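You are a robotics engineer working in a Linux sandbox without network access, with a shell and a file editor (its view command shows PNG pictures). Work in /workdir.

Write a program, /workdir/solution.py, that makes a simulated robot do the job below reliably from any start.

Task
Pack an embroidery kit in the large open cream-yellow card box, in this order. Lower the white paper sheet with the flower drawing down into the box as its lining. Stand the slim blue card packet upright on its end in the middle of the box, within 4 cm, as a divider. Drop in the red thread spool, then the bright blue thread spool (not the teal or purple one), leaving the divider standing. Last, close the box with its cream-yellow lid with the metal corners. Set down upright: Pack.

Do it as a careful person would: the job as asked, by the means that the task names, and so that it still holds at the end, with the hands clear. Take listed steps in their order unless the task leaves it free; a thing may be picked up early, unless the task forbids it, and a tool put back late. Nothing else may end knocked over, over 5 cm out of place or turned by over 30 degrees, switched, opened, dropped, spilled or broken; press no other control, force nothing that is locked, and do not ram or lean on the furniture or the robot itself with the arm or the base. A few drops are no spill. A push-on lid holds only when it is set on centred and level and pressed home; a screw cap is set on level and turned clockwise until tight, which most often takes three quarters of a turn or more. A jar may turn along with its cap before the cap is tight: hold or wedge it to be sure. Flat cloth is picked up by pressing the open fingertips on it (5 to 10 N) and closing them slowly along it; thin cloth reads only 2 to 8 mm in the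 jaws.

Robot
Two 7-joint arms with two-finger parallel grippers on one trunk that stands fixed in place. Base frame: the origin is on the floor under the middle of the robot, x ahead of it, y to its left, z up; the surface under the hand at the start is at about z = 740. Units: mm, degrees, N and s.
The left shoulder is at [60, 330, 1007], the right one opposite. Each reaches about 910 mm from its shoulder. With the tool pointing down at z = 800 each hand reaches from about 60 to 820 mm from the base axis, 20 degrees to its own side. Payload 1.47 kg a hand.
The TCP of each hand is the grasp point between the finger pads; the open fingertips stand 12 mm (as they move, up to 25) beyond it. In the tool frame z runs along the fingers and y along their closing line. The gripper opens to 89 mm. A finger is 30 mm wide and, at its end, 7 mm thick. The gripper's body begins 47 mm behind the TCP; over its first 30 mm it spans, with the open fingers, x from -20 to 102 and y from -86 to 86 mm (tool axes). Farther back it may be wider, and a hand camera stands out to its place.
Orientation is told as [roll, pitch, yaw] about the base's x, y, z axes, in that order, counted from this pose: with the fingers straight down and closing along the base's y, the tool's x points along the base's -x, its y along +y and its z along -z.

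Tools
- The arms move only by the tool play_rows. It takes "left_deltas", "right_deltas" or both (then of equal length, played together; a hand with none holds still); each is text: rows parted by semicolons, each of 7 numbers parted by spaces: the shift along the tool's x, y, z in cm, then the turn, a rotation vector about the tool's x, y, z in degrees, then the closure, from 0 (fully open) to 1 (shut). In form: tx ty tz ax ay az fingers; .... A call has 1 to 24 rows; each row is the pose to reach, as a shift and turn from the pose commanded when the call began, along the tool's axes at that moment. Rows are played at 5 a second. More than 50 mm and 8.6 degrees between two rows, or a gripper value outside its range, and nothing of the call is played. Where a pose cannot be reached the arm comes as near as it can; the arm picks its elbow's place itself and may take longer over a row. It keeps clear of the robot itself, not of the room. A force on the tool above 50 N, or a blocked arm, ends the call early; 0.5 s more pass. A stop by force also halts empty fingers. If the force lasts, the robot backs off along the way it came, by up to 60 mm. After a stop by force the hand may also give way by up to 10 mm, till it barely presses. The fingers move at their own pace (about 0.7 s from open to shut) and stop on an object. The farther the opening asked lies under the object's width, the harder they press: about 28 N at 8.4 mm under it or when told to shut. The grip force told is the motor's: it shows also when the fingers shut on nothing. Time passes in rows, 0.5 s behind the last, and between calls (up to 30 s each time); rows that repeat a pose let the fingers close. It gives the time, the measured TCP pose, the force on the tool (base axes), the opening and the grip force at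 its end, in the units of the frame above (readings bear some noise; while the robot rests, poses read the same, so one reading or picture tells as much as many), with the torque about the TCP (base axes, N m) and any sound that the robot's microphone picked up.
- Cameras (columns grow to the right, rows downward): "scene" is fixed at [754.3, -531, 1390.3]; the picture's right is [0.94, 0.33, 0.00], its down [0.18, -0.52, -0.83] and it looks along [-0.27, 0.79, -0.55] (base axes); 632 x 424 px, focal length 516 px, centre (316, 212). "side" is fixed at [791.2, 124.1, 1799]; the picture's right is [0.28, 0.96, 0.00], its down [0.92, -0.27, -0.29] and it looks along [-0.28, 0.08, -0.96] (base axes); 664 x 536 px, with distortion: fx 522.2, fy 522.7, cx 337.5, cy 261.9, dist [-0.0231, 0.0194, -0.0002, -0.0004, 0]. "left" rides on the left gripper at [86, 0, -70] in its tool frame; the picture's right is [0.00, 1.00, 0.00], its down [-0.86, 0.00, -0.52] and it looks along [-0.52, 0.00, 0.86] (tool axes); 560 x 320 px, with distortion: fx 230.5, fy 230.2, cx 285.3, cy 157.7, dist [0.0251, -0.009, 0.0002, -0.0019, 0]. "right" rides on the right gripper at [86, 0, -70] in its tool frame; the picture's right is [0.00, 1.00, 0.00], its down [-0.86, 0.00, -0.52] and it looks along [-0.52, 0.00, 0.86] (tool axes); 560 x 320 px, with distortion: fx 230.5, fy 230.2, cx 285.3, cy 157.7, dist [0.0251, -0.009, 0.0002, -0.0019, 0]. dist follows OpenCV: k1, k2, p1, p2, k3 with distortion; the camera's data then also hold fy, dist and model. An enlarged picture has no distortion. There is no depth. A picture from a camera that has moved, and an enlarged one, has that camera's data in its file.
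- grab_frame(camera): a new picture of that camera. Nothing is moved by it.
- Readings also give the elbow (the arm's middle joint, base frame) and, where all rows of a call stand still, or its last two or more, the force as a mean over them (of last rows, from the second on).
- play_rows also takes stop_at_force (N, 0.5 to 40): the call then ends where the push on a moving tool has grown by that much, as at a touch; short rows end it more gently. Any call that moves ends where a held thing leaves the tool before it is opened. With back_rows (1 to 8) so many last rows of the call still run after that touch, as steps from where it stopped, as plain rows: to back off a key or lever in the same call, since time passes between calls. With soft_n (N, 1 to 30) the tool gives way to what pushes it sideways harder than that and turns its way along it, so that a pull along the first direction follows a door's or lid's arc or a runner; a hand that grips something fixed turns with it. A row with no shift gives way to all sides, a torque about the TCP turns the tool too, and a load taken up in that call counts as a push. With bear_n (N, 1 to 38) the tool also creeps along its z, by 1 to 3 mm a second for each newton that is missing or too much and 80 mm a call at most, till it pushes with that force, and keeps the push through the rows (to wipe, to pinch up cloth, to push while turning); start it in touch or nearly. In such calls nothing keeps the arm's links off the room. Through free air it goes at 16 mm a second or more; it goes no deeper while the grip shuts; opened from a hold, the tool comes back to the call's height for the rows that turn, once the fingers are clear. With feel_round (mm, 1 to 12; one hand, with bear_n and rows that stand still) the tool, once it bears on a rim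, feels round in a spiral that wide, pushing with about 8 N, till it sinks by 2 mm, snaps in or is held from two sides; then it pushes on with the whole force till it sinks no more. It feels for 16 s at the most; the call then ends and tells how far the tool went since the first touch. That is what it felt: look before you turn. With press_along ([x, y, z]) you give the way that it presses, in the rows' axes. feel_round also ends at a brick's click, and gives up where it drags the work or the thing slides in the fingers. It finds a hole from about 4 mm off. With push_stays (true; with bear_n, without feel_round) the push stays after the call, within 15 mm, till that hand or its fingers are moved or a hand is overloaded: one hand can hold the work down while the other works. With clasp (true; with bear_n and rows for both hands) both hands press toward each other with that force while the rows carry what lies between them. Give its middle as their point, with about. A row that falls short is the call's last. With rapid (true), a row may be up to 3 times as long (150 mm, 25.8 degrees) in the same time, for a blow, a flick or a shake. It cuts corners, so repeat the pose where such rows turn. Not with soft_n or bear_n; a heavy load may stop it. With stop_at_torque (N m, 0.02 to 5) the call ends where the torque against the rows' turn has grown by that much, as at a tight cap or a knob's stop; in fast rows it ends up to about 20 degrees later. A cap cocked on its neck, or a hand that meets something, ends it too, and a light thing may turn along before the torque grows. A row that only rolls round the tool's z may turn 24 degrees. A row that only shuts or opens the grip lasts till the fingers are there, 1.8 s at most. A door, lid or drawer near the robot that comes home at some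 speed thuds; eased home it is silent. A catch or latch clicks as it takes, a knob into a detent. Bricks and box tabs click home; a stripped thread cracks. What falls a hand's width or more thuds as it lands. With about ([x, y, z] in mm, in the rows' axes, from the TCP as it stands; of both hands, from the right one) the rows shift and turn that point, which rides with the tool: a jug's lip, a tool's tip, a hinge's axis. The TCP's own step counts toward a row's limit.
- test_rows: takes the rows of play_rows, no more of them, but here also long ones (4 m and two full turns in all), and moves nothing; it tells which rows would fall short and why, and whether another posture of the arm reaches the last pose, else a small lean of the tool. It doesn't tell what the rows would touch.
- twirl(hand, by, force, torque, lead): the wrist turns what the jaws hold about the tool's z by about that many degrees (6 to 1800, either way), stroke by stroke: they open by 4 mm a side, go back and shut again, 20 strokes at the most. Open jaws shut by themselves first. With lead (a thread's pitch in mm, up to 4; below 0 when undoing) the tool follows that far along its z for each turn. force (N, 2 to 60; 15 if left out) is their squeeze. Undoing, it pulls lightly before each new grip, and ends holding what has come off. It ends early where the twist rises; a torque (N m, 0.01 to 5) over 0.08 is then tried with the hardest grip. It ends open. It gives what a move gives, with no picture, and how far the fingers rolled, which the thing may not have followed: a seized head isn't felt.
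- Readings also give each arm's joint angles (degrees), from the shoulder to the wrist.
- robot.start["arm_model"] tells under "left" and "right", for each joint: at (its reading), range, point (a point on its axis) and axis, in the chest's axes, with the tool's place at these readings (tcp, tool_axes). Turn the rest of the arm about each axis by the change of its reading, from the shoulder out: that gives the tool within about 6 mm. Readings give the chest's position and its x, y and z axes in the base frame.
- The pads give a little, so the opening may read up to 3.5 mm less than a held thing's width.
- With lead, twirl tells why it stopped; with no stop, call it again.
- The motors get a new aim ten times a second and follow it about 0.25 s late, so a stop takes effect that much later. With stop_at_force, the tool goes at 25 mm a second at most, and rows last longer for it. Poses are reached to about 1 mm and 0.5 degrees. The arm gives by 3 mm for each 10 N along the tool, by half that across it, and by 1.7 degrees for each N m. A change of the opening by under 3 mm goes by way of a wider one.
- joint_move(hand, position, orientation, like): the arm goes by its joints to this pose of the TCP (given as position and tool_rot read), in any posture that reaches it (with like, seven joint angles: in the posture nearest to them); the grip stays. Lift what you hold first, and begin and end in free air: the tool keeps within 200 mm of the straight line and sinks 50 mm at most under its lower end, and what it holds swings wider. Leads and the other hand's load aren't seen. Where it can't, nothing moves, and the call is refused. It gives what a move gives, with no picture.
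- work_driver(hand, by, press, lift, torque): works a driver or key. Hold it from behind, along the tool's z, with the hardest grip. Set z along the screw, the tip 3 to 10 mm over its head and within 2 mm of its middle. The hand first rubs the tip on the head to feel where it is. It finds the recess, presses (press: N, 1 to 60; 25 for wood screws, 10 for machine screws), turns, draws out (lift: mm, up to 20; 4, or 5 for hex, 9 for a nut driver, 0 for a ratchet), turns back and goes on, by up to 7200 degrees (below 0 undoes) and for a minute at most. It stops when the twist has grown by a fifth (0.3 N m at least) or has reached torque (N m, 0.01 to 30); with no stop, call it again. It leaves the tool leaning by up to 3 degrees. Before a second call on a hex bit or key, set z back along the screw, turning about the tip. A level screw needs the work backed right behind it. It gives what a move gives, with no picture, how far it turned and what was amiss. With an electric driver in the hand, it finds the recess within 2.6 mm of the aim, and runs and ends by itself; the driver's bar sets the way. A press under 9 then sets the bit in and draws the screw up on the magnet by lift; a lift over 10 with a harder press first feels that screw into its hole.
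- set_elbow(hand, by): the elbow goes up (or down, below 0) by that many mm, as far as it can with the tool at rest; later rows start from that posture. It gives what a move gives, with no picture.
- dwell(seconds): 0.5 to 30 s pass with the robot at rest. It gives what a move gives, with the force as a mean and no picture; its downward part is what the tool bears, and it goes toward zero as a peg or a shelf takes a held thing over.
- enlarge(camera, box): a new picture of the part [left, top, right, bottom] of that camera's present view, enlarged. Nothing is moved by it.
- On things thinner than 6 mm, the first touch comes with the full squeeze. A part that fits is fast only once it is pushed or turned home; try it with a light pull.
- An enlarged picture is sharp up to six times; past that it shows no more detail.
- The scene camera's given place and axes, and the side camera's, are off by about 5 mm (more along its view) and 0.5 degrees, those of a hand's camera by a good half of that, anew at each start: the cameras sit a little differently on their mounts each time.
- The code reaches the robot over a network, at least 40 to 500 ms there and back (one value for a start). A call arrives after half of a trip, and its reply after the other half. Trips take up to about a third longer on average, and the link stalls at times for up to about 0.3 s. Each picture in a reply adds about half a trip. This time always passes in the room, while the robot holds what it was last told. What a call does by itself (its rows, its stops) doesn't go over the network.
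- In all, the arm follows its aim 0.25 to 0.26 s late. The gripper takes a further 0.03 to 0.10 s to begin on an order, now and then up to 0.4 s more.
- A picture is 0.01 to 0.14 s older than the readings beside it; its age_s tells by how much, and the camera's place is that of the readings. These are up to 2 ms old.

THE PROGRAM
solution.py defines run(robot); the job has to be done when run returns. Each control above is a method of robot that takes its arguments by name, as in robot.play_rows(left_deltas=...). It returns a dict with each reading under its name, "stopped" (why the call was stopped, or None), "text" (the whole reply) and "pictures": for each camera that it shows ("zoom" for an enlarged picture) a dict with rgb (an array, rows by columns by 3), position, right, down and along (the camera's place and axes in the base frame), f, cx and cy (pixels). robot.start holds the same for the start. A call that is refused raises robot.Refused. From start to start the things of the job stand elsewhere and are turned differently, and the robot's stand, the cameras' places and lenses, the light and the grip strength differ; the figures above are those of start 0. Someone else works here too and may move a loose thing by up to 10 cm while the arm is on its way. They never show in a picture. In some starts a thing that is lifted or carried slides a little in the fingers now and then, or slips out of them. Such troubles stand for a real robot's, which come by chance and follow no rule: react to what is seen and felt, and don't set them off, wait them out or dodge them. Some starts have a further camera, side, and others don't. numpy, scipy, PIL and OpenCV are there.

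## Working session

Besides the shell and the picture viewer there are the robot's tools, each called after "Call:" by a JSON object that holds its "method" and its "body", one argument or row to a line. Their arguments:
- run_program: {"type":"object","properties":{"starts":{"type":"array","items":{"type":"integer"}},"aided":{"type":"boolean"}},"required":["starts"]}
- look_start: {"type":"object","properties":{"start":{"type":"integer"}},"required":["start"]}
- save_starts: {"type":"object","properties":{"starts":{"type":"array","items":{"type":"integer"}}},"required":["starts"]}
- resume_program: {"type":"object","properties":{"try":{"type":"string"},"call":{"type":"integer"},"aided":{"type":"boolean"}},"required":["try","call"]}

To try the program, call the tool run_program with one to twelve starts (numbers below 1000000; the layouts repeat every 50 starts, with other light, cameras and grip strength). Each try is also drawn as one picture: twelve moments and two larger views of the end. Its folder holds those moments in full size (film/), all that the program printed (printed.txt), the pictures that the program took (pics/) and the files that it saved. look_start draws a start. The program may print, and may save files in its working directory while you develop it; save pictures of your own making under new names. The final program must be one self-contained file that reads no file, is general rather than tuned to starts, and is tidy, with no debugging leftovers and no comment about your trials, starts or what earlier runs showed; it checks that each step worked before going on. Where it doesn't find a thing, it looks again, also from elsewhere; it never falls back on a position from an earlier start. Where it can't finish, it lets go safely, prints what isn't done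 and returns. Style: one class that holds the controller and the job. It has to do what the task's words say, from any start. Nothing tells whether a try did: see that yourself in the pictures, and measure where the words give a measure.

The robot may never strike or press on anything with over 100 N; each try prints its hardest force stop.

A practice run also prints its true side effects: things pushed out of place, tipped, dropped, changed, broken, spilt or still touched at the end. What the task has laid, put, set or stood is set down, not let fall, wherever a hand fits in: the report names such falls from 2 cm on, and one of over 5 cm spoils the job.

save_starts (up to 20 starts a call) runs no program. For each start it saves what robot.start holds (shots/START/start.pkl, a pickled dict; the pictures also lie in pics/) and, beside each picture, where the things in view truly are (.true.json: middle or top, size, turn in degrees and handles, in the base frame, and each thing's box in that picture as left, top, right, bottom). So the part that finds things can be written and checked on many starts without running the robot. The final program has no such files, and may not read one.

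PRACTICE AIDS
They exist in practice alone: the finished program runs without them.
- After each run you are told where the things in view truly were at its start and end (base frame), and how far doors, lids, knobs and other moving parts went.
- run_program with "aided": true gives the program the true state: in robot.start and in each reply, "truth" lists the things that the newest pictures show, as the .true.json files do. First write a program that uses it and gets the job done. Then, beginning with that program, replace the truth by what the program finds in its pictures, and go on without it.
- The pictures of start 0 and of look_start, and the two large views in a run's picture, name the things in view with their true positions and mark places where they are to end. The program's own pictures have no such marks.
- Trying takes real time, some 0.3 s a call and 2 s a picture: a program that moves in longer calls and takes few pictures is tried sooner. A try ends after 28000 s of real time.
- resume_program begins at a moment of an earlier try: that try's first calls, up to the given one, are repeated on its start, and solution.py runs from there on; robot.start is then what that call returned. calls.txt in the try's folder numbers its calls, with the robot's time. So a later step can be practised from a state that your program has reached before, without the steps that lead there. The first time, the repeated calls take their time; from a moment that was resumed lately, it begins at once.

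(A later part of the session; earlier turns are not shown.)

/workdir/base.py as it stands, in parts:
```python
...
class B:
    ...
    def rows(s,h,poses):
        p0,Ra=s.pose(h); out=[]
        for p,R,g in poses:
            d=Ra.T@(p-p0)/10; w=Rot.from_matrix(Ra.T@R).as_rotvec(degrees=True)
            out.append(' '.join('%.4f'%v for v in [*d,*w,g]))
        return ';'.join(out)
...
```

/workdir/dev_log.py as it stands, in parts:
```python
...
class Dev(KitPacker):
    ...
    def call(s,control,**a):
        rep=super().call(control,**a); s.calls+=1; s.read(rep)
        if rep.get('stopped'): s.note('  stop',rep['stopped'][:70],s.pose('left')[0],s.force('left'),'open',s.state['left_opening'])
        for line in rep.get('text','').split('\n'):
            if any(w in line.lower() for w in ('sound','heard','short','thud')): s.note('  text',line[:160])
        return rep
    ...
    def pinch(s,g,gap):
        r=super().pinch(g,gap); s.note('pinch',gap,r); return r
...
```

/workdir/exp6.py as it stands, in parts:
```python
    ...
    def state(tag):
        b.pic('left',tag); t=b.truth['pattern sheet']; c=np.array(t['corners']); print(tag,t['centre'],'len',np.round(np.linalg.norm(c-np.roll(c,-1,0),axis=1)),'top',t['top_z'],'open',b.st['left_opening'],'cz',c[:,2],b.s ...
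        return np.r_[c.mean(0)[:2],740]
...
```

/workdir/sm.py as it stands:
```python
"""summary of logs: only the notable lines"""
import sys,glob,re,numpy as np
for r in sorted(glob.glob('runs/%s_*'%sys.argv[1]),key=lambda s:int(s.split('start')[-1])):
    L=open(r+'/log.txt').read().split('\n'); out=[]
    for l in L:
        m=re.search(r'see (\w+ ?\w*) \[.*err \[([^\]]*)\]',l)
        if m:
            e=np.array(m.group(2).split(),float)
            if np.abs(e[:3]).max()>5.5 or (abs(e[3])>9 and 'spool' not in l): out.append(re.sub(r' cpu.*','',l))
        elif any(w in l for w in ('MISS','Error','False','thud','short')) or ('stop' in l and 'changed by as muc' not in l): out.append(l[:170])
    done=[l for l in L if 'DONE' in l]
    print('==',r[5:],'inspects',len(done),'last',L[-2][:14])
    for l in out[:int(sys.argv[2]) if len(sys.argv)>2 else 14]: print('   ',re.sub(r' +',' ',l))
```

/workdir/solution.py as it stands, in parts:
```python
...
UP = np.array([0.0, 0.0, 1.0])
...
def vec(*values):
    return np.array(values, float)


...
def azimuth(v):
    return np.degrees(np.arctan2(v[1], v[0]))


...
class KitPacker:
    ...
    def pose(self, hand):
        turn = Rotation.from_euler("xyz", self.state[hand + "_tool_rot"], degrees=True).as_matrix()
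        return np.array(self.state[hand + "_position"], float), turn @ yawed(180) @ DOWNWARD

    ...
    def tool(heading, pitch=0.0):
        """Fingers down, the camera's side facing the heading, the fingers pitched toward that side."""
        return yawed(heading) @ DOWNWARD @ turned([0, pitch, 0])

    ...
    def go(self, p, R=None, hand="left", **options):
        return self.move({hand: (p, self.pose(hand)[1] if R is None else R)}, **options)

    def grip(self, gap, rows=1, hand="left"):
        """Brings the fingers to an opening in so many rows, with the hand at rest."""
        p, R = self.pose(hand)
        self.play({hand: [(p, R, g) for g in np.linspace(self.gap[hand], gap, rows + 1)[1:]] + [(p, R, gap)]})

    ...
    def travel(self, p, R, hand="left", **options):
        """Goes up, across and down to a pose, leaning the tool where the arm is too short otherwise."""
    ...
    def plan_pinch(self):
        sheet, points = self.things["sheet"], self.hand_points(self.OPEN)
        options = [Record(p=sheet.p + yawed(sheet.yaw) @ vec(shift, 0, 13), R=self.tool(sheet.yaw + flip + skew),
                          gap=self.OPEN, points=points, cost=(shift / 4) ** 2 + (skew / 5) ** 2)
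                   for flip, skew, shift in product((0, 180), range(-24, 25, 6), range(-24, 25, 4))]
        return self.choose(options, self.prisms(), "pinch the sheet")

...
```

```bash
cd /workdir; for s in 0 23; do echo; grep "carry\|stop\|calib\|lid \[.*\] \[" runs/024_start$s/log.txt | cut -c1-130 | head -24; done; python sm.py 024
```

```text
  19.7 #9 see lid [1, 2, 3] [433.9  -2.1 835. ] 0 m 0.62 s 0.65 err [ 3.9 -2.1  0.   0.1] cpu 1.4
  19.7 #9 calib [0.8 1.9 0.  0.2] [ 0.9  1.4  0.  -0.1] [ 1.2  4.2 -1.8 -0.1 -0.3 -0.1] [-0. -0.  0. -0.  0.  0.]
  27.8 #13 see lid [5] [430.4   1.2 835. ] 0 m 0.75 s 0.6 err [0.4 1.2 0.  0.2] cpu 0.1
  45.4 #20 see lid [7, 8] [429.4  -0.2 835. ] -1 m 0.64 s 0.32 err [-0.6 -0.2  0.  -0.6] cpu 0.17
  45.4 #20 calib [-0.2 -0.1  0.   0. ] [-0.6  0.1  0.   0.1] [ 2.6  3.5 -2.3 -0.2 -0.3  0. ] [ 2.6 -0.5 -4.8 -0.   0.1  0.1]
  47.8 #23 see lid [9, 10] [429.8   0.6 835. ] 0 m 0.74 s 0.25 err [-0.2  0.6  0.   0.3] cpu 0.2
  47.8 #23 calib [-0.3  0.   0.   0. ] [-0.5  0.2  0.   0.1] [ 2.5  2.6 -2.1 -0.3 -0.3  0.1] [ 1.7 -0.2 -4.4  0.   0.2  0.1]
  56.8 #27 carry [428.2   0.1 852.2] sq 21.6 [-0.6 -0.2 -0.9] d 348.5 [31  1 -7] [-36   3  17] 64.9 64.9
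  58.6 #28 carry [429.8  -0.3 888.6] sq 21.15 [ 0.  -0.5 -0.8] d 348.51 [33  0 -4] [-31   7   7] 64.5 64.9
  59.4 #29 carry [430.    0.1 894.4] sq 21.95 [0.4 0.5 0.7] d 348.6 [ 33   1 -12] [-31  14  -2] 64.5 64.9
  61.1 #30 carry [479.4  34.2 894.8] sq 21.0 [-0.8 -1.2 -2.7] d 348.5 [ 36  -1 -12] [-28   9   3] 64.5 64.9
  62.9 #31 carry [529.   69.1 895. ] sq 20.15 [-0.1  0.7 -0.2] d 348.51 [29  4 -8] [-31   2   3] 64.9 64.3
  64.7 #32 carry [578.2 103.6 894.8] sq 20.95 [-1.1  0.1 -0.3] d 348.6 [ 32   7 -14] [-28  -4   6] 64.9 64.3
  66.5 #33 carry [627.  139.1 895.4] sq 21.0 [-1.2  1.4 -1.6] d 348.4 [ 31   2 -12] [-32   0  17] 64.9 64.3
  68.2 #34 carry [675.4 174.2 895.3] sq 21.7 [ 0.8  0.2 -1. ] d 348.31 [27  3 12] [-34   7  19] 64.9 64.3
  70.0 #35 carry [723.9 208.7 894.4] sq 22.45 [ 0.6  0.3 -0.6] d 348.42 [30 -4 -2] [-36   7   8] 64.9 64.3
  71.0 #36 carry [738.6 220.2 893.4] sq 22.45 [-0.4 -0.3  0.1] d 348.1 [32 -5 10] [-36   9  17] 64.2 65.0
  72.8 #37 carry [732.6 210.7 886.5] sq 22.75 [ 0.2 -1.7 -2.8] d 348.53 [31  1  9] [-33  -1  -9] 64.2 65.0
  73.7 #38 carry [732.6 210.7 882.2] sq 21.99 [ 0.4  0.5 -0.3] d 348.25 [27  3 -2] [-33  -1  -6] 64.2 65.0
  74.7 #39 carry [731.5 210.6 877.1] sq 22.01 [ 0.2  0.1 -1.1] d 348.34 [31  2 -2] [-34   5  -4] 64.2 65.0
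  75.7 #40 carry [730.7 211.1 873.7] sq 21.8 [-0.5  0.4 -1.1] d 348.3 [ 33  -1 -13] [-31   6  -4] 64.2 65.0
  76.7 #41 carry [731.1 211.5 869.6] sq 22.43 [-0.6  0.6 -1.5] d 348.43 [35  3 -6] [-30   1   5] 64.2 65.0
  77.4 #42 carry [731.  210.8 868.2] sq 22.31 [-0.6  0.6 -1. ] d 348.11 [29  2  2] [-29   3   2] 64.2 65.0
  79.2 #43 carry [739.4 220.3 866.9] sq 22.32 [ 0.9  0.8 -2.7] d 348.35 [30 -1 -2] [-29   7  -3] 64.2 65.0

  19.9 #9 see lid [1, 2, 3] [334.9  -2.3 835. ] 0 m 0.69 s 0.6 err [ 4.9 -2.3  0.   0.3] cpu 1.09
  19.9 #9 calib [ 2.4  1.2  0.  -0.4] [ 1.4  0.8  0.  -0.2] [ 0.6  1.1  5.4  0.  -0.1  0.2] [ 0. -0.  0. -0.  0.  0.]
  29.7 #13 see lid [5] [331.7   0.8 835. ] 0 m 0.77 s 0.6 err [ 1.7  0.8  0.  -0.3] cpu 0.06
  51.3 #21 see lid [7, 8] [332.3  -0.9 835. ] 1 m 0.82 s 0.38 err [ 2.3 -0.9  0.   0.6] cpu 0.17
  51.3 #21 calib [ 2.1  1.1  0.  -0.4] [ 1.4  0.3  0.  -0.1] [ 0.6  1.   5.1  0.  -0.1  0.2] [-0.8  0.9 -0.6 -0.3 -0.1 -0.2]
  55.2 #24 see lid [9, 10] [330.9  -0.2 835. ] 0 m 0.57 s 0.28 err [ 0.9 -0.2  0.  -0.1] cpu 0.15
  55.2 #24 calib [ 2.   1.   0.  -0.4] [ 1.2  0.2  0.  -0.1] [ 0.8  1.5  5.4  0.1 -0.1  0.2] [-1.   0.8 -0.7 -0.3 -0.1 -0.2]
  64.8 #28 carry [335.2  -0.1 853.1] sq 22.36 [ 0.1  0.1 -1.3] d 279.39 [  3 -28 -12] [-1 33 -3] 64.9 65.1
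  66.8 #29 carry [335.1   0.  887.6] sq 22.55 [-0.3  0.9 -1.2] d 279.27 [ -4 -30   7] [-1 29  0] 64.8 64.1
  67.9 #30 carry [334.6   0.6 893.9] sq 21.95 [ 0.3  1.4 -0.9] d 279.66 [  3 -29  -5] [-3 29  4] 64.8 64.1
  69.9 #31 carry [366.1  23.5 894. ] sq 20.25 [-0.3 -0.2  0. ] d 279.67 [  4 -31  -7] [-1 28 13] 64.8 64.1
  71.8 #32 carry [397.6  47.6 892.7] sq 21.37 [ 0.1  0.2 -0.8] d 279.37 [ -3 -33  -4] [ 3 35 13] 65.0 64.9
  73.7 #33 carry [429.3  70.9 891.8] sq 19.45 [-0.5  0.  -1. ] d 279.42 [ 14 -24  17] [-8 25 -3] 65.0 64.4
  75.7 #34 carry [460.8  96.1 892.2] sq 19.78 [ 0.  -0.9 -0.6] d 279.64 [ 11 -30  -7] [-11  24   7] 65.0 65.0
  77.6 #35 carry [492.9 121.2 892.2] sq 19.45 [ 0.9  1.9 -1.1] d 279.17 [  7 -30  -3] [-11  35   3] 65.2 65.0
  79.5 #36 carry [524.7 147.  892.2] sq 19.32 [1.2 0.4 0. ] d 279.6 [ 18 -22 -14] [-19  20   9] 64.2 65.0
  81.5 #37 carry [555.7 172.1 893. ] sq 19.06 [ 0.4  0.1 -0.4] d 279.61 [ 21 -25 -12] [-16  24  23] 64.2 65.0
  83.4 #38 carry [586.9 197.4 893.9] sq 18.85 [ 0.3 -0.7 -1. ] d 279.28 [ 21 -28  15] [-20  25  17] 65.0 65.0
  85.4 #39 carry [616.5 223.7 893.8] sq 19.02 [-0.2  1.1 -0.6] d 279.23 [ 25 -26   3] [-22  23  21] 64.3 65.0
  87.3 #40 carry [644.8 251.9 894.4] sq 19.81 [-0.5  0.4 -0.2] d 279.41 [ 32 -28  -5] [-24  33  19] 64.8 65.1
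  89.2 #41 carry [631.9 244.  884.6] sq 21.76 [ 0.6 -1.3 -0.1] d 279.0 [ 28 -16  -6] [-29  13  16] 64.7 65.1
  90.4 #42 carry [632.5 243.4 881.7] sq 22.34 [ 1.6 -0.2 -1.7] d 279.02 [33 -4  4] [-25   3   8] 64.7 64.6
  91.5 #43 carry [632.  243.7 876.9] sq 22.39 [ 0.3  0.7 -2.8] d 279.12 [33 -4  3] [-31   3  11] 64.7 64.6
  92.7 #44 carry [631.7 243.3 872.3] sq 22.36 [ 1.2  0.2 -1.9] d 278.95 [ 35 -15   3] [-31  13   1] 64.7 64.6
== 024_start0 inspects 0 last  102.1 #59 see
== 024_start1 inspects 0 last  115.5 #60 see
== 024_start23 inspects 0 last  122.5 #62 see
     109.6 #56 stop stopped in row 4 (right hand): the held thing left the tool; the comma [650.5 396.7 863.7] [-1.4 0.1 0.7] open 63.9
```

```bash
cd /workdir; cat src/*.py dev_log.py > solution.py; sed -n '7,40p' runs/020_start23/log.txt | cut -c1-130; grep -n "packet\|DONE" runs/020_start5/log.txt | cut -c1-130 | tail -22; sed -n '/pinch 56/,/lined/p' runs/020_start1/log.txt | cut -c1-130
```

```text
  20.8 #9 MISS box [1, 2, 3]
  24.7 #11 MISS box [4]
  27.4 #13 MISS box [5]
  30.6 #15 MISS box [6]
  34.0 #17 see box [7] [645.1 251.3 802. ] 88 m 0.73 s 0.84 err [6.1 0.3 0.  0.1] cpu 0.24
  34.0 #17 see lid [1, 2, 3] [334.6  -2.2 835. ] 0 m 0.68 s 0.6 err [ 4.6 -2.2  0.   0.1] cpu 0.64
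  34.0 #17 calib [ 2.3  2.1  0.  -0.1] [ 2.9  1.5  0.  -0.1] [ 0.   1.3  5.4  0.1 -0.1 -0. ] [ 0. -0.  0. -0.  0.  0.]
  34.0 #17 see sheet [1, 2, 3] [380.6 303.9 740. ] 3 m 0.72 s 1.0 err [ 0.6  4.1  0.  -1.3] cpu 4.27
  34.0 #17 see packet [1, 2, 3] [856.2 187.3 750. ] -1 m 0.62 s 1.0 err [ 554.2 -173.7  -45.    72.8] cpu 4.05
  47.1 #20 MISS packet [8]
  54.9 #24 MISS packet [9]
  65.6 #28 MISS packet [10]
  74.9 #32 MISS packet [11]
  81.2 #36 MISS packet [12]
  85.1 #39 MISS packet [13]
  90.1 #43 MISS packet [14]
  95.9 #47 MISS packet [15]
 100.8 #51 MISS packet [16]
 105.2 #55 MISS packet [17]
 110.5 #59 see packet [18] [304.5 363.3 795. ] 104 m 0.77 s 1.0 err [ 2.5  2.3  0.  -2. ] cpu 0.65
 110.5 #59 see red spool [1, 2, 3] [364.9 455.5 768. ] 25 m 0.63 s 1.0 err [14.9  5.5 13.   1. ] cpu 0.23
 110.5 #59 see blue spool [1, 2, 3] [351.  532.3 755. ] 24 m 0.8 s 1.0 err [1.  2.3 0.  0.1] cpu 0.47
 110.5 #59  plan pinch the sheet [372.6 303.5 753. ] head 3 lean 0 gap 89.0 cost 10.52 room 10.09 cpu 0.06
 117.9 #63 see sheet [19] [380.  301.6 740. ] 3 m 0.78 s 1.0 err [-0.   1.8  0.  -0.8] cpu 1.93
 129.2 #67   stop stopped in row 4 (left hand): the force on the tool changed by as much [372.3 301.1 753.5] [-0.1  0.8  2.1] open
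 130.4 #68    TRUE sheet [382.  300.2 740. ] 4.09 tilt 5.0
 133.3 #69    TRUE sheet [378.5 301.  740. ] 3.89 tilt 34.0
 136.3 #70    TRUE sheet [377.5 302.8 776. ] 3.65 tilt 77.0
 138.6 #71    TRUE sheet [377.8 301.8 923. ] 3.63 tilt 78.0
 138.6 #72 pinch 56 True
 138.6 #72  plan lower the sheet into the box [640.7 235.2 774. ] head 88 lean 0 gap None cost 0.51 room 20.0 cpu 0.01
 144.6 #73    TRUE sheet [639.8 238.8 921. ] 3.37 tilt 80.0
 144.6 #74 see box [21] [638.6 251.5 802. ] 88 m 0.67 s 0.46 err [-0.4  0.5  0.  -0.3] cpu 0.09
 146.3 #75    TRUE sheet [639.  239.5 886. ] 3.81 tilt 81.0
3:   0.0 #0    TRUE packet [660. 473. 795.] 117.0 tilt 0
21:  54.2 #30 see packet [1, 2, 3] [663.3 474.1 795. ] 110 m 0.68 s 1.0 err [ 3.3  1.1  0.  -6.5] cpu 1.96
22:  65.0 #33 see packet [14] [661.1 472.6 795. ] -63 m 0.88 s 1.0 err [ 1.1 -0.4  0.  -0.2] cpu 0.56
42: 119.5 #56 DONE ['sheet'] [12 22  5 71 -3 66  1]
43: 119.5 #56  plan grasp the packet [660.4 474.1 833. ] head -63 lean 10 gap 56.0 cost 1.35 room 99.0 cpu 0.0
44: 125.5 #59 see packet [19] [660.4 473.5 795. ] 117 m 0.89 s 1.0 err [0.4 0.5 0.  0.1] cpu 0.93
45: 139.4 #64    TRUE packet [662. 473. 951.] 117.0 tilt 0
46: 139.4 #64  plan stand the packet up [755.  141.1 849. ] head -6 lean 10 gap 0 cost 0.66 room 61.38 cpu 0.01
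47: 143.0 #65    TRUE packet [760. 140. 954.] 174.0 tilt 3
49: 144.6 #67    TRUE packet [758. 139. 915.] 174.0 tilt 1
50: 149.6 #68    TRUE packet [756. 141. 812.] 174.0 tilt 0
52: 152.6 #69    TRUE packet [757. 141. 799.] 174.0 tilt 0
55: 162.5 #75 see packet [21] [757.7 141.3 799. ] -7 m 0.88 s 1.0 err [ 0.7 -0.7  0.  -0.6] cpu 0.42
56: 162.5 #75 DONE ['packet', 'sheet'] [14 23  1 69 -1 67  1]
68: 209.7 #94 see packet [24] [757.9 141.1 799. ] -6 m 0.87 s 1.0 err [ 0.9 -0.9  0.   0.1] cpu 0.4
70: 209.7 #94 DONE ['packet', 'red spool', 'sheet'] [20 23 -6 69  3 67 -1]
85: 269.2 #116 see packet [28] [757.9 141.2 799. ] -7 m 0.87 s 1.0 err [ 0.9 -0.8  0.  -0.7] cpu 0.53
88: 269.2 #116 DONE ['blue spool', 'packet', 'red spool', 'sheet'] [ 30  23 -20  71   9  66  -4]
129: 330.4 #150    TRUE packet [761. 143. 799.] 174.0 tilt 0
136: 331.9 #151    TRUE packet [767. 148. 799.] 174.0 tilt 0
145: 335.4 #154    TRUE packet [785. 140. 799.] 173.0 tilt 0
  63.9 #26 pinch 56 True
  63.9 #26  plan lower the sheet into the box [720.2 130.4 776. ] head 28 lean 5 gap None cost 1.29 room 17.83 cpu 0.03
  69.3 #27    TRUE sheet [703.8 119.8 887. ] 64.56 tilt 121.0
  69.3 #28 see box [7] [729.8 133.2 802. ] 13 m 0.78 s 0.57 err [ 0.8 -0.8  0.   0. ] cpu 0.08
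  71.0 #29    TRUE sheet [706.2 121.  851. ] 65.68 tilt 120.0
  76.6 #30    TRUE sheet [698.2 125.5 744. ] 76.41 tilt 107.0
  79.0 #31    TRUE sheet [698.2 119.8 744. ] 21.19 tilt 74.0
  82.7 #32    TRUE sheet [698.5  75.2 740. ] 74.05 tilt 21.0
  82.7 #32    TRUE box [720. 128. 802.] 7.0 tilt 0
  89.5 #36 see box [8] [720.7 126.4 802. ] 7 m 0.86 s 1.0 err [ 0.7 -1.6  0.   0.2] cpu 0.08
  89.5 #36 lined True
```

Call:
{"method": "run_program", "body": {
  "starts": [3,4,6,8,10,11,12,13,15,16,17,18],
  "aided": true
}}

```text
start 3: the program ran to its end; ended at 338 s after 166 calls; force stops 0; side effects: none; picture: runs/025_start3/film.png
truly, at the start (base frame, mm): pattern sheet middle [430.0, 300.0, 740.0]; cream storage box middle [694.0, 172.0, 802.0], turned -6.0 degrees; bead pack middle [317.0, 538.0, 795.0], turned 60.0 degrees; cream storage box top [694.0, 172.0, 744.0], turned -6.0 degrees; thread spool middle [400.0, 450.0, 755.0], turned -105.0 degrees; thread spool middle [400.0, 530.0, 755.0], turned -105.0 degrees; cream storage box lid middle [380.0, 0.0, 835.0], turned 0.0 degrees; archive box lid middle [380.0, 0.0, 806.0], turned 0.0 degrees; archive box middle [380.0, 0.0, 778.0], turned 0.0 degrees
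truly, at the end (base frame, mm): pattern sheet middle [694.0, 178.0, 744.0]; cream storage box middle [703.0, 178.0, 802.0], turned -6.0 degrees; bead pack middle [703.0, 176.0, 799.0], turned -6.0 degrees; cream storage box top [703.0, 178.0, 744.0], turned -6.0 degrees; thread spool middle [712.0, 282.0, 759.0], turned -5.0 degrees; thread spool middle [662.0, 101.0, 759.0], turned 8.0 degrees; cream storage box lid middle [703.0, 178.0, 851.0], turned -6.0 degrees; lint roller middle [560.0, 710.0, 766.0], turned -85.0 degrees
truly, parts that move: teal iron dial turns from 0 (shut) to 270 (open) degrees: 0 at the start, 0 to 0 on the way, 0 at the end
end t 338.4 calls 166

start 4: the program ran to its end; ended at 317 s after 146 calls; force stops 0; side effects: none; picture: runs/025_start4/film.png
truly, at the start (base frame, mm): pattern sheet middle [430.0, 300.0, 740.0]; cream storage box middle [660.0, 212.0, 802.0], turned -176.0 degrees; bead pack middle [490.0, 554.0, 795.0], turned -163.0 degrees; cream storage box top [660.0, 212.0, 744.0], turned -176.0 degrees; thread spool middle [400.0, 450.0, 755.0], turned -105.0 degrees; thread spool middle [400.0, 530.0, 755.0], turned -105.0 degrees; cream storage box lid middle [380.0, 0.0, 835.0], turned 0.0 degrees; archive box lid middle [380.0, 0.0, 806.0], turned 0.0 degrees; lint roller middle [560.0, 710.0, 766.0], turned -85.0 degrees; archive box middle [380.0, 0.0, 778.0], turned 0.0 degrees
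truly, at the end (base frame, mm): pattern sheet middle [649.0, 217.0, 744.0]; cream storage box middle [668.0, 220.0, 802.0], turned -176.0 degrees; bead pack middle [669.0, 219.0, 799.0], turned -176.0 degrees; cream storage box top [668.0, 220.0, 744.0], turned -176.0 degrees; thread spool middle [657.0, 322.0, 759.0], turned 4.0 degrees; thread spool middle [702.0, 144.0, 759.0], turned 101.0 degrees; cream storage box lid middle [667.0, 219.0, 851.0], turned 4.0 degrees; lint roller middle [560.0, 710.0, 766.0], turned -85.0 degrees
truly, parts that move: teal iron dial turns from 0 (shut) to 270 (open) degrees: 0 at the start, 0 to 0 on the way, 0 at the end
end t 317.1 calls 146

start 6: the program ran to its end; ended at 305 s after 147 calls; force stops 0; side effects: none; picture: runs/025_start6/film.png
truly, at the start (base frame, mm): pattern sheet middle [430.0, 250.0, 740.0]; cream storage box middle [710.0, 131.0, 802.0], turned -179.0 degrees; bead pack middle [480.0, 507.0, 795.0], turned -162.0 degrees; cream storage box top [710.0, 131.0, 744.0], turned -179.0 degrees; thread spool middle [400.0, 400.0, 755.0], turned -105.0 degrees; thread spool middle [400.0, 480.0, 755.0], turned -105.0 degrees; cream storage box lid middle [380.0, -50.0, 835.0], turned 0.0 degrees; archive box lid middle [380.0, -50.0, 806.0], turned 0.0 degrees; archive box middle [380.0, -50.0, 778.0], turned 0.0 degrees; lint roller middle [560.0, 660.0, 766.0], turned -85.0 degrees
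truly, at the end (base frame, mm): pattern sheet middle [714.0, 135.0, 744.0]; cream storage box middle [719.0, 138.0, 802.0], turned -179.0 degrees; bead pack middle [719.0, 139.0, 799.0], turned -178.0 degrees; cream storage box top [719.0, 138.0, 744.0], turned -179.0 degrees; thread spool middle [690.0, 32.0, 759.0], turned 0.0 degrees; thread spool middle [687.0, 212.0, 759.0], turned -97.0 degrees; cream storage box lid middle [719.0, 138.0, 851.0], turned 1.0 degrees; lint roller middle [560.0, 660.0, 766.0], turned -85.0 degrees
truly, parts that move: teal iron dial turns from 0 (shut) to 270 (open) degrees: 0 at the start, 0 to 0 on the way, 0 at the end
end t 304.6 calls 147

start 8: the program ran to its end; ended at 390 s after 189 calls; force stops 0; side effects: none; picture: runs/025_start8/film.png
truly, at the start (base frame, mm): pattern sheet middle [380.0, 300.0, 740.0]; cream storage box middle [636.0, 159.0, 802.0], turned 177.0 degrees; bead pack middle [586.0, 497.0, 795.0], turned -71.0 degrees; cream storage box top [636.0, 159.0, 744.0], turned 177.0 degrees; thread spool middle [350.0, 450.0, 755.0], turned -105.0 degrees; thread spool middle [350.0, 530.0, 755.0], turned -105.0 degrees; cream storage box lid middle [330.0, 0.0, 835.0], turned 0.0 degrees; archive box lid middle [330.0, 0.0, 806.0], turned 0.0 degrees; lint roller middle [510.0, 710.0, 766.0], turned -85.0 degrees; archive box middle [330.0, 0.0, 778.0], turned 0.0 degrees; sponge middle [600.0, 660.0, 756.0]
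truly, at the end (base frame, mm): pattern sheet middle [637.0, 178.0, 744.0]; cream storage box middle [645.0, 165.0, 802.0], turned 177.0 degrees; bead pack middle [642.0, 163.0, 799.0], turned 176.0 degrees; cream storage box top [645.0, 165.0, 744.0], turned 177.0 degrees; thread spool middle [647.0, 263.0, 759.0], turned -3.0 degrees; thread spool middle [667.0, 85.0, 759.0], turned -17.0 degrees; cream storage box lid middle [645.0, 166.0, 851.0], turned -4.0 degrees; lint roller middle [510.0, 710.0, 766.0], turned -85.0 degrees
truly, parts that move: teal iron dial turns from 0 (shut) to 270 (open) degrees: 0 at the start, 0 to 0 on the way, 0 at the end
end t 390.2 calls 189

start 10: the program ran to its end; ended at 312 s after 147 calls; force stops 0; side effects: none; picture: runs/025_start10/film.png
truly, at the start (base frame, mm): pattern sheet middle [480.0, 250.0, 740.0]; cream storage box middle [769.0, 189.0, 802.0], turned 180.0 degrees; bead pack middle [600.0, 477.0, 795.0], turned -110.0 degrees; cream storage box top [769.0, 189.0, 744.0], turned 180.0 degrees; thread spool middle [450.0, 400.0, 755.0], turned -105.0 degrees; thread spool middle [450.0, 480.0, 755.0], turned -105.0 degrees; cream storage box lid middle [430.0, -50.0, 835.0], turned 0.0 degrees; archive box lid middle [430.0, -50.0, 806.0], turned 0.0 degrees; archive box middle [430.0, -50.0, 778.0], turned 0.0 degrees
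truly, at the end (base frame, mm): pattern sheet middle [773.0, 195.0, 744.0]; cream storage box middle [779.0, 195.0, 802.0], turned -180.0 degrees; bead pack middle [775.0, 193.0, 799.0], turned -179.0 degrees; cream storage box top [779.0, 195.0, 744.0], turned -180.0 degrees; thread spool middle [748.0, 276.0, 759.0], turned -14.0 degrees; thread spool middle [749.0, 91.0, 759.0], turned 1.0 degrees; cream storage box lid middle [779.0, 195.0, 851.0], turned 0.0 degrees; lint roller middle [610.0, 660.0, 766.0], turned -85.0 degrees
truly, parts that move: teal iron dial turns from 0 (shut) to 270 (open) degrees: 0 at the start, 0 to 0 on the way, 0 at the end
end t 311.6 calls 147

start 11: the program ran to its end; ended at 322 s after 145 calls; force stops 0; side effects: none; picture: runs/025_start11/film.png
truly, at the start (base frame, mm): pattern sheet middle [430.0, 250.0, 740.0]; cream storage box middle [690.0, 170.0, 802.0], turned 0.0 degrees; bead pack middle [524.0, 502.0, 795.0], turned -145.0 degrees; cream storage box top [690.0, 170.0, 744.0], turned 0.0 degrees; thread spool middle [400.0, 400.0, 755.0], turned -105.0 degrees; thread spool middle [400.0, 480.0, 755.0], turned -105.0 degrees; cream storage box lid middle [380.0, -50.0, 835.0], turned 0.0 degrees; archive box lid middle [380.0, -50.0, 806.0], turned 0.0 degrees; archive box middle [380.0, -50.0, 778.0], turned 0.0 degrees
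truly, at the end (base frame, mm): pattern sheet middle [688.0, 176.0, 744.0]; cream storage box middle [699.0, 177.0, 802.0], turned 0.0 degrees; bead pack middle [706.0, 175.0, 799.0], turned 176.0 degrees; cream storage box top [699.0, 177.0, 744.0], turned 0.0 degrees; thread spool middle [668.0, 242.0, 759.0], turned -15.0 degrees; thread spool middle [671.0, 96.0, 759.0], turned 15.0 degrees; cream storage box lid middle [700.0, 177.0, 851.0], turned 0.0 degrees; lint roller middle [560.0, 660.0, 766.0], turned -85.0 degrees
truly, parts that move: teal iron dial turns from 0 (shut) to 270 (open) degrees: 0 at the start, 0 to 0 on the way, 0 at the end
end t 321.4 calls 145

start 12: the program ran to its end; ended at 316 s after 148 calls; force stops 0; side effects: none; picture: runs/025_start12/film.png
truly, at the start (base frame, mm): pattern sheet middle [430.0, 250.0, 740.0]; cream storage box middle [690.0, 170.0, 802.0], turned 0.0 degrees; bead pack middle [565.0, 494.0, 795.0], turned -44.0 degrees; cream storage box top [690.0, 170.0, 744.0], turned 0.0 degrees; thread spool middle [400.0, 400.0, 755.0], turned -105.0 degrees; thread spool middle [400.0, 480.0, 755.0], turned -105.0 degrees; cream storage box lid middle [380.0, -50.0, 835.0], turned 0.0 degrees; archive box lid middle [380.0, -50.0, 806.0], turned 0.0 degrees; archive box middle [380.0, -50.0, 778.0], turned 0.0 degrees; lint roller middle [560.0, 660.0, 766.0], turned -85.0 degrees; sponge middle [650.0, 610.0, 756.0]
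truly, at the end (base frame, mm): pattern sheet middle [713.0, 171.0, 746.0]; cream storage box middle [704.0, 175.0, 802.0], turned -1.0 degrees; bead pack middle [705.0, 173.0, 799.0], turned 179.0 degrees; cream storage box top [704.0, 175.0, 744.0], turned -1.0 degrees; thread spool middle [706.0, 275.0, 759.0], turned 179.0 degrees; thread spool middle [662.0, 96.0, 759.0], turned 13.0 degrees; cream storage box lid middle [705.0, 176.0, 851.0], turned -1.0 degrees; lint roller middle [560.0, 660.0, 766.0], turned -85.0 degrees
truly, parts that move: teal iron dial turns from 0 (shut) to 270 (open) degrees: 0 at the start, 0 to 0 on the way, 0 at the end
end t 316.3 calls 148

start 13: the program ran to its end; ended at 333 s after 157 calls; force stops 0; side effects: none; picture: runs/025_start13/film.png
truly, at the start (base frame, mm): pattern sheet middle [430.0, 300.0, 740.0]; cream storage box middle [690.0, 174.0, 802.0], turned 3.0 degrees; bead pack middle [630.0, 545.0, 795.0], turned 127.0 degrees; cream storage box top [690.0, 174.0, 744.0], turned 3.0 degrees; thread spool middle [400.0, 450.0, 755.0], turned -105.0 degrees; thread spool middle [400.0, 530.0, 755.0], turned -105.0 degrees; cream storage box lid middle [380.0, 0.0, 835.0], turned 0.0 degrees; archive box lid middle [380.0, 0.0, 806.0], turned 0.0 degrees; archive box middle [380.0, 0.0, 778.0], turned 0.0 degrees
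truly, at the end (base frame, mm): pattern sheet middle [689.0, 183.0, 744.0]; cream storage box middle [698.0, 182.0, 802.0], turned 3.0 degrees; bead pack middle [699.0, 184.0, 799.0], turned 3.0 degrees; cream storage box top [698.0, 182.0, 744.0], turned 3.0 degrees; thread spool middle [703.0, 80.0, 759.0], turned 3.0 degrees; thread spool middle [725.0, 262.0, 759.0], turned -100.0 degrees; cream storage box lid middle [698.0, 182.0, 851.0], turned 3.0 degrees; lint roller middle [560.0, 710.0, 766.0], turned -85.0 degrees
truly, parts that move: teal iron dial turns from 0 (shut) to 270 (open) degrees: 0 at the start, 0 to 0 on the way, 0 at the end
end t 332.8 calls 157

start 15: the program ran to its end; ended at 332 s after 151 calls; force stops 0; side effects: none; picture: runs/025_start15/film.png
truly, at the start (base frame, mm): pattern sheet middle [380.0, 300.0, 740.0]; cream storage box middle [667.0, 220.0, 802.0], turned -176.0 degrees; bead pack middle [360.0, 642.0, 795.0], turned 152.0 degrees; cream storage box top [667.0, 220.0, 744.0], turned -176.0 degrees; thread spool middle [350.0, 450.0, 755.0], turned -105.0 degrees; thread spool middle [350.0, 530.0, 755.0], turned -105.0 degrees; cream storage box lid middle [330.0, 0.0, 835.0], turned 0.0 degrees; archive box lid middle [330.0, 0.0, 806.0], turned 0.0 degrees; archive box middle [330.0, 0.0, 778.0], turned 0.0 degrees
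truly, at the end (base frame, mm): pattern sheet middle [668.0, 229.0, 747.0]; cream storage box middle [679.0, 232.0, 802.0], turned -176.0 degrees; bead pack middle [675.0, 230.0, 800.0], turned -177.0 degrees; cream storage box top [679.0, 232.0, 744.0], turned -176.0 degrees; thread spool middle [690.0, 137.0, 759.0], turned -175.0 degrees; thread spool middle [762.0, 338.0, 759.0], turned 15.0 degrees; cream storage box lid middle [678.0, 233.0, 851.0], turned 4.0 degrees; lint roller middle [510.0, 710.0, 766.0], turned -85.0 degrees; order card middle [660.0, -525.0, 740.0], turned -90.0 degrees
truly, parts that move: teal iron dial turns from 0 (shut) to 270 (open) degrees: 0 at the start, 0 to 0 on the way, 0 at the end
end t 332.1 calls 151

start 16: the program ran to its end; ended at 323 s after 147 calls; force stops 0; side effects: none; picture: runs/025_start16/film.png
truly, at the start (base frame, mm): pattern sheet middle [430.0, 200.0, 740.0]; cream storage box middle [690.0, 120.0, 802.0], turned 0.0 degrees; bead pack middle [583.0, 391.0, 795.0], turned -175.0 degrees; cream storage box top [690.0, 120.0, 744.0], turned 0.0 degrees; thread spool middle [400.0, 350.0, 755.0], turned -105.0 degrees; thread spool middle [400.0, 430.0, 755.0], turned -105.0 degrees; cream storage box lid middle [380.0, -100.0, 835.0], turned 0.0 degrees; archive box lid middle [380.0, -100.0, 806.0], turned 0.0 degrees; archive box middle [380.0, -100.0, 778.0], turned 0.0 degrees
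truly, at the end (base frame, mm): pattern sheet middle [688.0, 119.0, 744.0]; cream storage box middle [698.0, 127.0, 802.0], turned 0.0 degrees; bead pack middle [699.0, 124.0, 799.0], turned -180.0 degrees; cream storage box top [698.0, 127.0, 744.0], turned 0.0 degrees; thread spool middle [698.0, 225.0, 759.0], turned -15.0 degrees; thread spool middle [669.0, 48.0, 759.0], turned 102.0 degrees; cream storage box lid middle [699.0, 127.0, 851.0], turned 0.0 degrees; lint roller middle [560.0, 610.0, 766.0], turned -85.0 degrees; sponge middle [650.0, 560.0, 756.0]
truly, parts that move: teal iron dial turns from 0 (shut) to 270 (open) degrees: 0 at the start, 0 to 0 on the way, 0 at the end
end t 322.8 calls 147

start 17: the program ran to its end; ended at 334 s after 144 calls; force stops 0; side effects: none; picture: runs/025_start17/film.png
truly, at the start (base frame, mm): pattern sheet middle [430.0, 250.0, 740.0]; cream storage box middle [669.0, 181.0, 802.0], turned -1.0 degrees; bead pack middle [630.0, 438.0, 795.0], turned -158.0 degrees; cream storage box top [669.0, 181.0, 744.0], turned -1.0 degrees; thread spool middle [400.0, 400.0, 755.0], turned -105.0 degrees; thread spool middle [400.0, 480.0, 755.0], turned -105.0 degrees; cream storage box lid middle [380.0, -50.0, 835.0], turned 0.0 degrees; archive box lid middle [380.0, -50.0, 806.0], turned 0.0 degrees; lint roller middle [560.0, 660.0, 766.0], turned -85.0 degrees; archive box middle [380.0, -50.0, 778.0], turned 0.0 degrees; sponge middle [650.0, 610.0, 756.0]
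truly, at the end (base frame, mm): pattern sheet middle [664.0, 194.0, 744.0]; cream storage box middle [676.0, 188.0, 802.0], turned -1.0 degrees; bead pack middle [677.0, 191.0, 800.0], turned 179.0 degrees; cream storage box top [676.0, 188.0, 744.0], turned -1.0 degrees; thread spool middle [643.0, 120.0, 759.0], turned 14.0 degrees; thread spool middle [650.0, 267.0, 759.0], turned 163.0 degrees; cream storage box lid middle [678.0, 189.0, 851.0], turned -1.0 degrees; lint roller middle [560.0, 660.0, 766.0], turned -85.0 degrees
truly, parts that move: teal iron dial turns from 0 (shut) to 270 (open) degrees: 0 at the start, 0 to 0 on the way, 0 at the end
end t 333.4 calls 144

start 18: the program did not end by itself; ended at 74 s after 31 calls; force stops 0; side effects: the physics blew up; moth canvas is still touched; chair is still touched; sewing machine is still touched; picture: runs/025_start18/film.png
truly, at the start (base frame, mm): pattern sheet middle [430.0, 300.0, 740.0]; cream storage box middle [697.0, 152.0, 802.0], turned -86.0 degrees; bead pack middle [313.0, 512.0, 795.0], turned -2.0 degrees; cream storage box top [697.0, 152.0, 744.0], turned -86.0 degrees; thread spool middle [400.0, 450.0, 755.0], turned -105.0 degrees; thread spool middle [400.0, 530.0, 755.0], turned -105.0 degrees; cream storage box lid middle [380.0, 0.0, 835.0], turned 0.0 degrees; archive box lid middle [380.0, 0.0, 806.0], turned 0.0 degrees; lint roller middle [560.0, 710.0, 766.0], turned -85.0 degrees; archive box middle [380.0, 0.0, 778.0], turned 0.0 degrees
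truly, parts that move: copier power key slides from 0 (shut) to 2 (open) mm: -0 at the start, -0 to -0 on the way, -0 at the end; teal iron dial turns from 0 (shut) to 270 (open) degrees: 0 at the start, 0 to 0 on the way, 0 at the end
```

```bash
cd /workdir; python sm.py 025 6 | grep -v "MISS box \[[12][0-9]\]"; tail -16 runs/025_start18/log.txt | cut -c1-150; tail -4 runs/025_start18/calls.txt; ls runs/025_start18/film; sed -n '129,150p' runs/020_start5/log.txt | cut -c1-110
```

```text
== 025_start3 inspects 5 last  335.8 #165 se
     98.4 #44 stop stopped in row 7 (left hand): the held thing left the tool; the comman [411.1 443.8 988.6] [ 0.1 -0.7 0.4] open 0.0
     98.4 #44 text heard: thud
     101.0 #46 MISS packet [10]
     106.0 #49 MISS packet [11]
== 025_start4 inspects 4 last  314.0 #145 se
== 025_start6 inspects 4 last  300.9 #146 se
== 025_start8 inspects 4 last  387.7 #188 se
     34.5 #12 MISS red spool [1, 2, 3]
     261.4 #112 MISS lid [25, 26]
     296.1 #132 MISS lid [33, 34]
== 025_start10 inspects 4 last  307.9 #145 se
== 025_start11 inspects 4 last  318.4 #144 se
== 025_start12 inspects 4 last  313.6 #147 se
     251.0 #105 see box [19, 21] [687.2 167.7 802. ] 180 m 0.56 s 0.93 err [-6.8 -1.3 0. 0.8]
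== 025_start13 inspects 5 last  330.2 #156 se
     20.0 #9 see lid [1, 2, 3] [380.3 5.8 835. ] 180 m 0.68 s 0.62 err [0.3 5.8 0. 0.3]
     103.7 #44 stop stopped in row 11 (left hand): the held thing left the tool; the comma [662.8 344.1 989.3] [ 0.3 -1.8 -0.2] open 0.0
     103.7 #44 text heard: thud
== 025_start15 inspects 4 last  329.7 #150 se
     19.0 #9 see box [1, 2, 3] [667.8 225.6 802. ] 184 m 0.84 s 0.85 err [ 0.8 5.6 0. -0.2]
     36.2 #12 see red spool [1, 2, 3] [364.3 456.2 768. ] 17 m 0.62 s 0.98 err [14.3 6.2 13. -7.1]
== 025_start16 inspects 4 last  319.6 #146 se
== 025_start17 inspects 4 last  329.6 #143 se
     21.0 #9 see lid [1, 2, 3] [382.9 -43.7 835. ] 1 m 0.58 s 0.61 err [2.9 6.3 0. 0.5]
     316.3 #137 stop stopped in row 4 (right hand): the held thing left the tool; the comma [683.2 364. 862. ] [-0.3 2.4 0.2] open 63.6
== 025_start18 inspects 0 last   74.1 #31   s
     74.1 #31 stop stopped in row 1: the simulation cannot go on; the commanded pose is n [ 630.6 -1248.9 1498.6] [1836.3 548.5 -920.9] open 2.7
  51.8 #22    TRUE sheet [432.5 300.  740. ] 3.81 tilt 31.0
  54.7 #23    TRUE sheet [429.  304.8 775. ] 4.67 tilt 72.0
  56.9 #24    TRUE sheet [430.  306.8 928. ] 4.67 tilt 72.0
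  56.9 #25 pinch 56 True
  56.9 #25  plan lower the sheet into the box [698.4 144.4 776. ] head 95 lean 5 gap None cost 1.2 room 17.91 cpu 0.03
  62.1 #26    TRUE sheet [695.5 148.  931. ] 11.07 tilt 68.0
  62.1 #27 see box [7] [694.4 150.6 802. ] 95 m 0.55 s 0.49 err [-2.6 -1.4  0.   0.7] cpu 0.09
  63.6 #28    TRUE sheet [691.5 147.8 898. ] 9.26 tilt 69.0
  69.2 #29    TRUE sheet [692.5 144.5 780. ] 9.87 tilt 69.0
  71.4 #30    TRUE sheet [693.5 146.5 744. ] 8.84 tilt 69.0
  74.1 #31    TRUE sheet [661. 145. 740.] 68.59 tilt 58.0
  74.1 #31    TRUE box [  871. -1503.   803.] -90.0 tilt 0
  74.1 #31    TRUE packet [  356. -2795.  1156.] -90.0 tilt 0
  74.1 #31    TRUE lid [  871. -1503.   853.] -90.0 tilt 0
  74.1 #31    TRUE red spool [  812. -2728.   917.] 24 tilt 90
  74.1 #31   stop stopped in row 1: the simulation cannot go on; the commanded pose is n [  630.6 -1248.9  1498.6] [1836.3  548.5 -920.9] open 2.7
28 63.6 s play_rows
29 69.2 s play_rows
30 71.4 s play_rows
31 74.1 s play_rows
00_0s.png
01_6s.png
02_14s.png
03_19s.png
04_29s.png
05_35s.png
06_35s.png
07_45s.png
08_52s.png
09_57s.png
10_62s.png
11_69s.png
 330.4 #150    TRUE packet [761. 143. 799.] 174.0 tilt 0
 330.4 #150    TRUE lid [760. 141. 885.] 4.0 tilt 5
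 330.4 #150    TRUE red spool [725. 223. 759.] 24 tilt 90
 330.4 #150    TRUE blue spool [739.  41. 759.] 24 tilt 90
 330.4 #150 carry [757.5 141.8 868.2] sq 22.04 [-1.6  0.  -0.6] d 351.03
 331.9 #151    TRUE sheet [751.8 172.  744. ] 4.38 tilt 1.0
 331.9 #151    TRUE box [766. 148. 802.] -176.0 tilt 0
 331.9 #151    TRUE packet [767. 148. 799.] 174.0 tilt 0
 331.9 #151    TRUE lid [766. 148. 884.] 4.0 tilt 5
 331.9 #151    TRUE red spool [731. 228. 759.] 24 tilt 90
 331.9 #151    TRUE blue spool [745.  45. 759.] 24 tilt 90
 331.9 #151 carry [763.5 148.6 868.1] sq 21.94 [-1.4 -0.5 -0.6] d 350.92
 333.1 #152    TRUE lid [767. 149. 881.] 4.0 tilt 3
 333.1 #152 carry [763.7 149.2 864.5] sq 22.17 [ 0.5 -0.4  0. ] d 351.44
 334.2 #153    TRUE lid [768. 149. 877.] 4.0 tilt 2
 334.2 #153 carry [764.4 148.8 860.9] sq 22.04 [ 0.5 -0.3 -1.5] d 350.94
 335.4 #154    TRUE packet [785. 140. 799.] 173.0 tilt 0
 335.4 #154    TRUE lid [767. 149. 873.] 4.0 tilt 1
 335.4 #154 carry [763.4 148.9 857.3] sq 22.2 [-0.7 -0.2 -0.5] d 351.06
 336.5 #155    TRUE lid [767. 149. 870.] 4.0 tilt 0
 336.5 #155 carry [763.4 148.8 854.4] sq 21.84 [ 0.9  1.  -2. ] d 350.92
 337.9 #156    TRUE lid [768. 149. 867.] 4.0 tilt 1
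```

View /workdir/runs/025_start18/film.png

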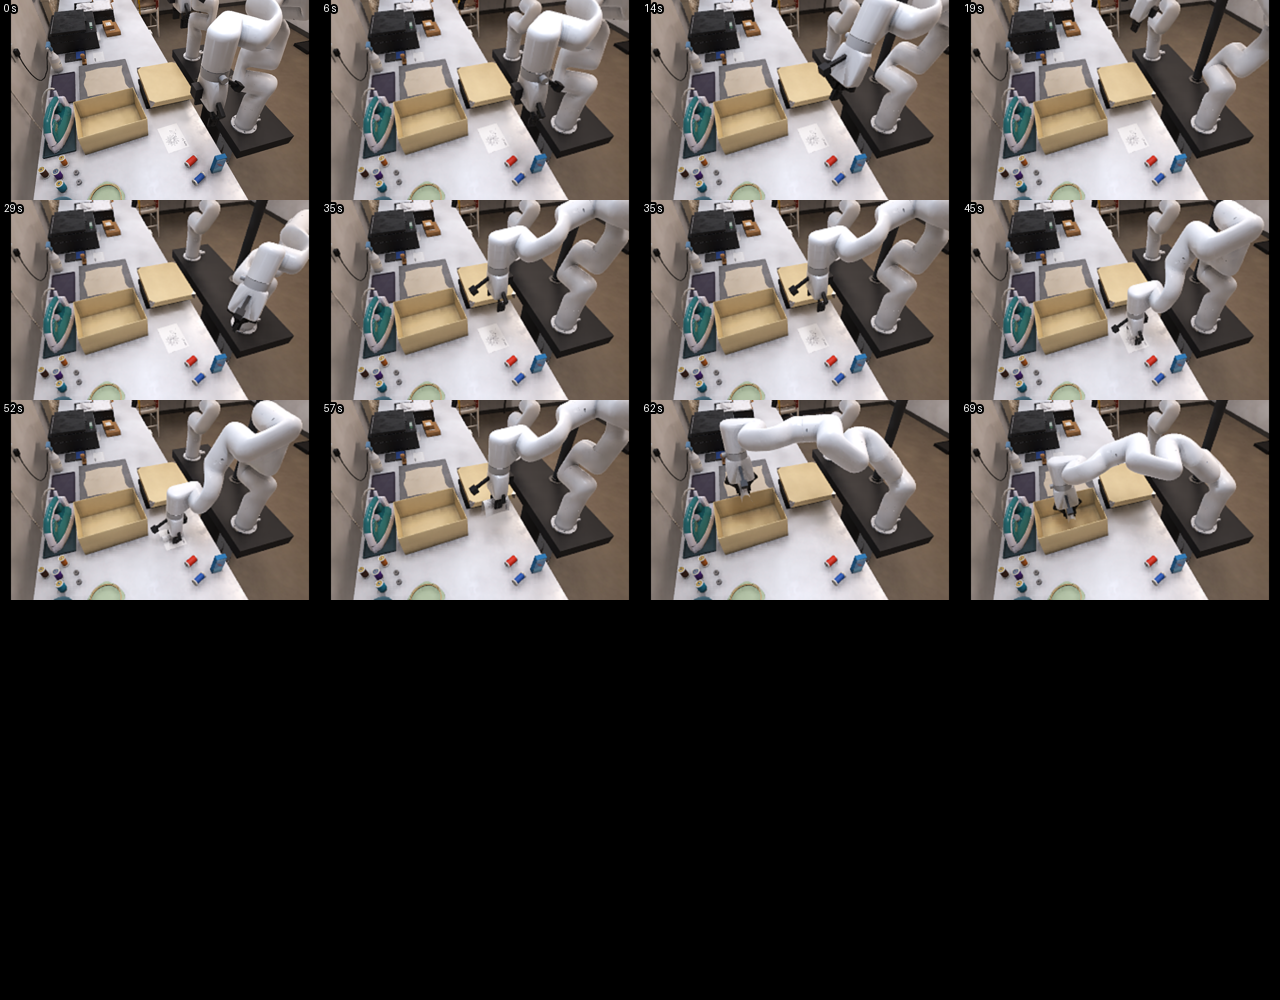

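```bash
cd /workdir; cat > x3.py <<'E'

def run(robot):
    d=Dev(robot); np.set_printoptions(precision=0,suppress=True,linewidth=200)
    d.things=dict(d.truth); d.tolerance=2
    def rep(tag):
        d.call('grab_frame',camera='left')
        t=d.raw['sheet']; p,R=d.pose('left'); c=(np.array(t['corners'])-p)@R
        print(tag,'open',d.state['left_opening'],'z',p[2],'top',round(p[2]-t['top_z']),'corners',*c)
    def pic(n):
        p,R=d.pose('left'); s=robot.start['pictures']['scene']; l=np.array([s['right'],s['down'],s['along']])@(p-UP*25-s['position']); u=l[:2]/l[2]*s['f']+[s['cx'],s['cy']]
        cv2.imwrite('z%02d.png'%n,d.call('enlarge',camera='scene',box=[int(u[0]-60),int(u[1]-50),int(u[0]+60),int(u[1]+50)])['pictures']['zoom']['rgb'][:,:,::-1])
    g=d.plan_pinch(); d.travel(g.p+UP*100,g.R,gap=89); d.pinch(g,56); rep('lifted')
    d.go(vec(*g.p[:2],900),d.tool(azimuth(g.R[:,0])+100),step=20); rep('turned'); 
    for i,gap in enumerate((34,40,46,52,58,64,70,76,82,89)):
        d.grip(gap,rows=2); rep(gap)
        if i in (0,2,4,5,6,7): pic(i)
E
cat src/*.py dev_log.py x3.py > solution.py
cat > mv.py <<'E'
import glob,re,numpy as np,sys
for r in sorted(glob.glob('runs/0[12][0-9]_*/log.txt')):
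    if int(r[5:8])<19: continue
    last={}; rows=[]
    for l in open(r):
        m=re.search(r'#(\d+) +TRUE ([a-z ]+) \[([^\]]*)\]',l)
        if m:
            n=m.group(2); p=np.array(m.group(3).split(),float); c=int(m.group(1))
            if n in last and abs(p[2]-last[n][2])<1.5 and np.linalg.norm(p-last[n])>7 and (p[2]<805 or (n=='lid' and p[2]<840)): rows.append((c,n,p-last[n]))
            last[n]=p
    boxc={c for c,n,d in rows if n=='box'}
    out=[(c,n,d.round()) for c,n,d in rows if n=='box' and c<100 or (c not in boxc and not (n=='sheet' and c<45))]
    if out: print(r[5:-8],*out)
E
python mv.py
```

```text
020_start1 (32, 'box', array([-9., -6.,  0.]))
020_start23 (78, 'sheet', array([26., -4.,  0.]))
020_start5 (154, 'packet', array([18., -8.,  0.]))
024_start0 (44, 'box', array([7., 6., 0.]))
024_start1 (44, 'box', array([7., 8., 0.]))
024_start23 (47, 'box', array([6., 7., 0.]))
025_start18 (31, 'box', array([ 1.740e+02, -1.655e+03,  1.000e+00]))
```

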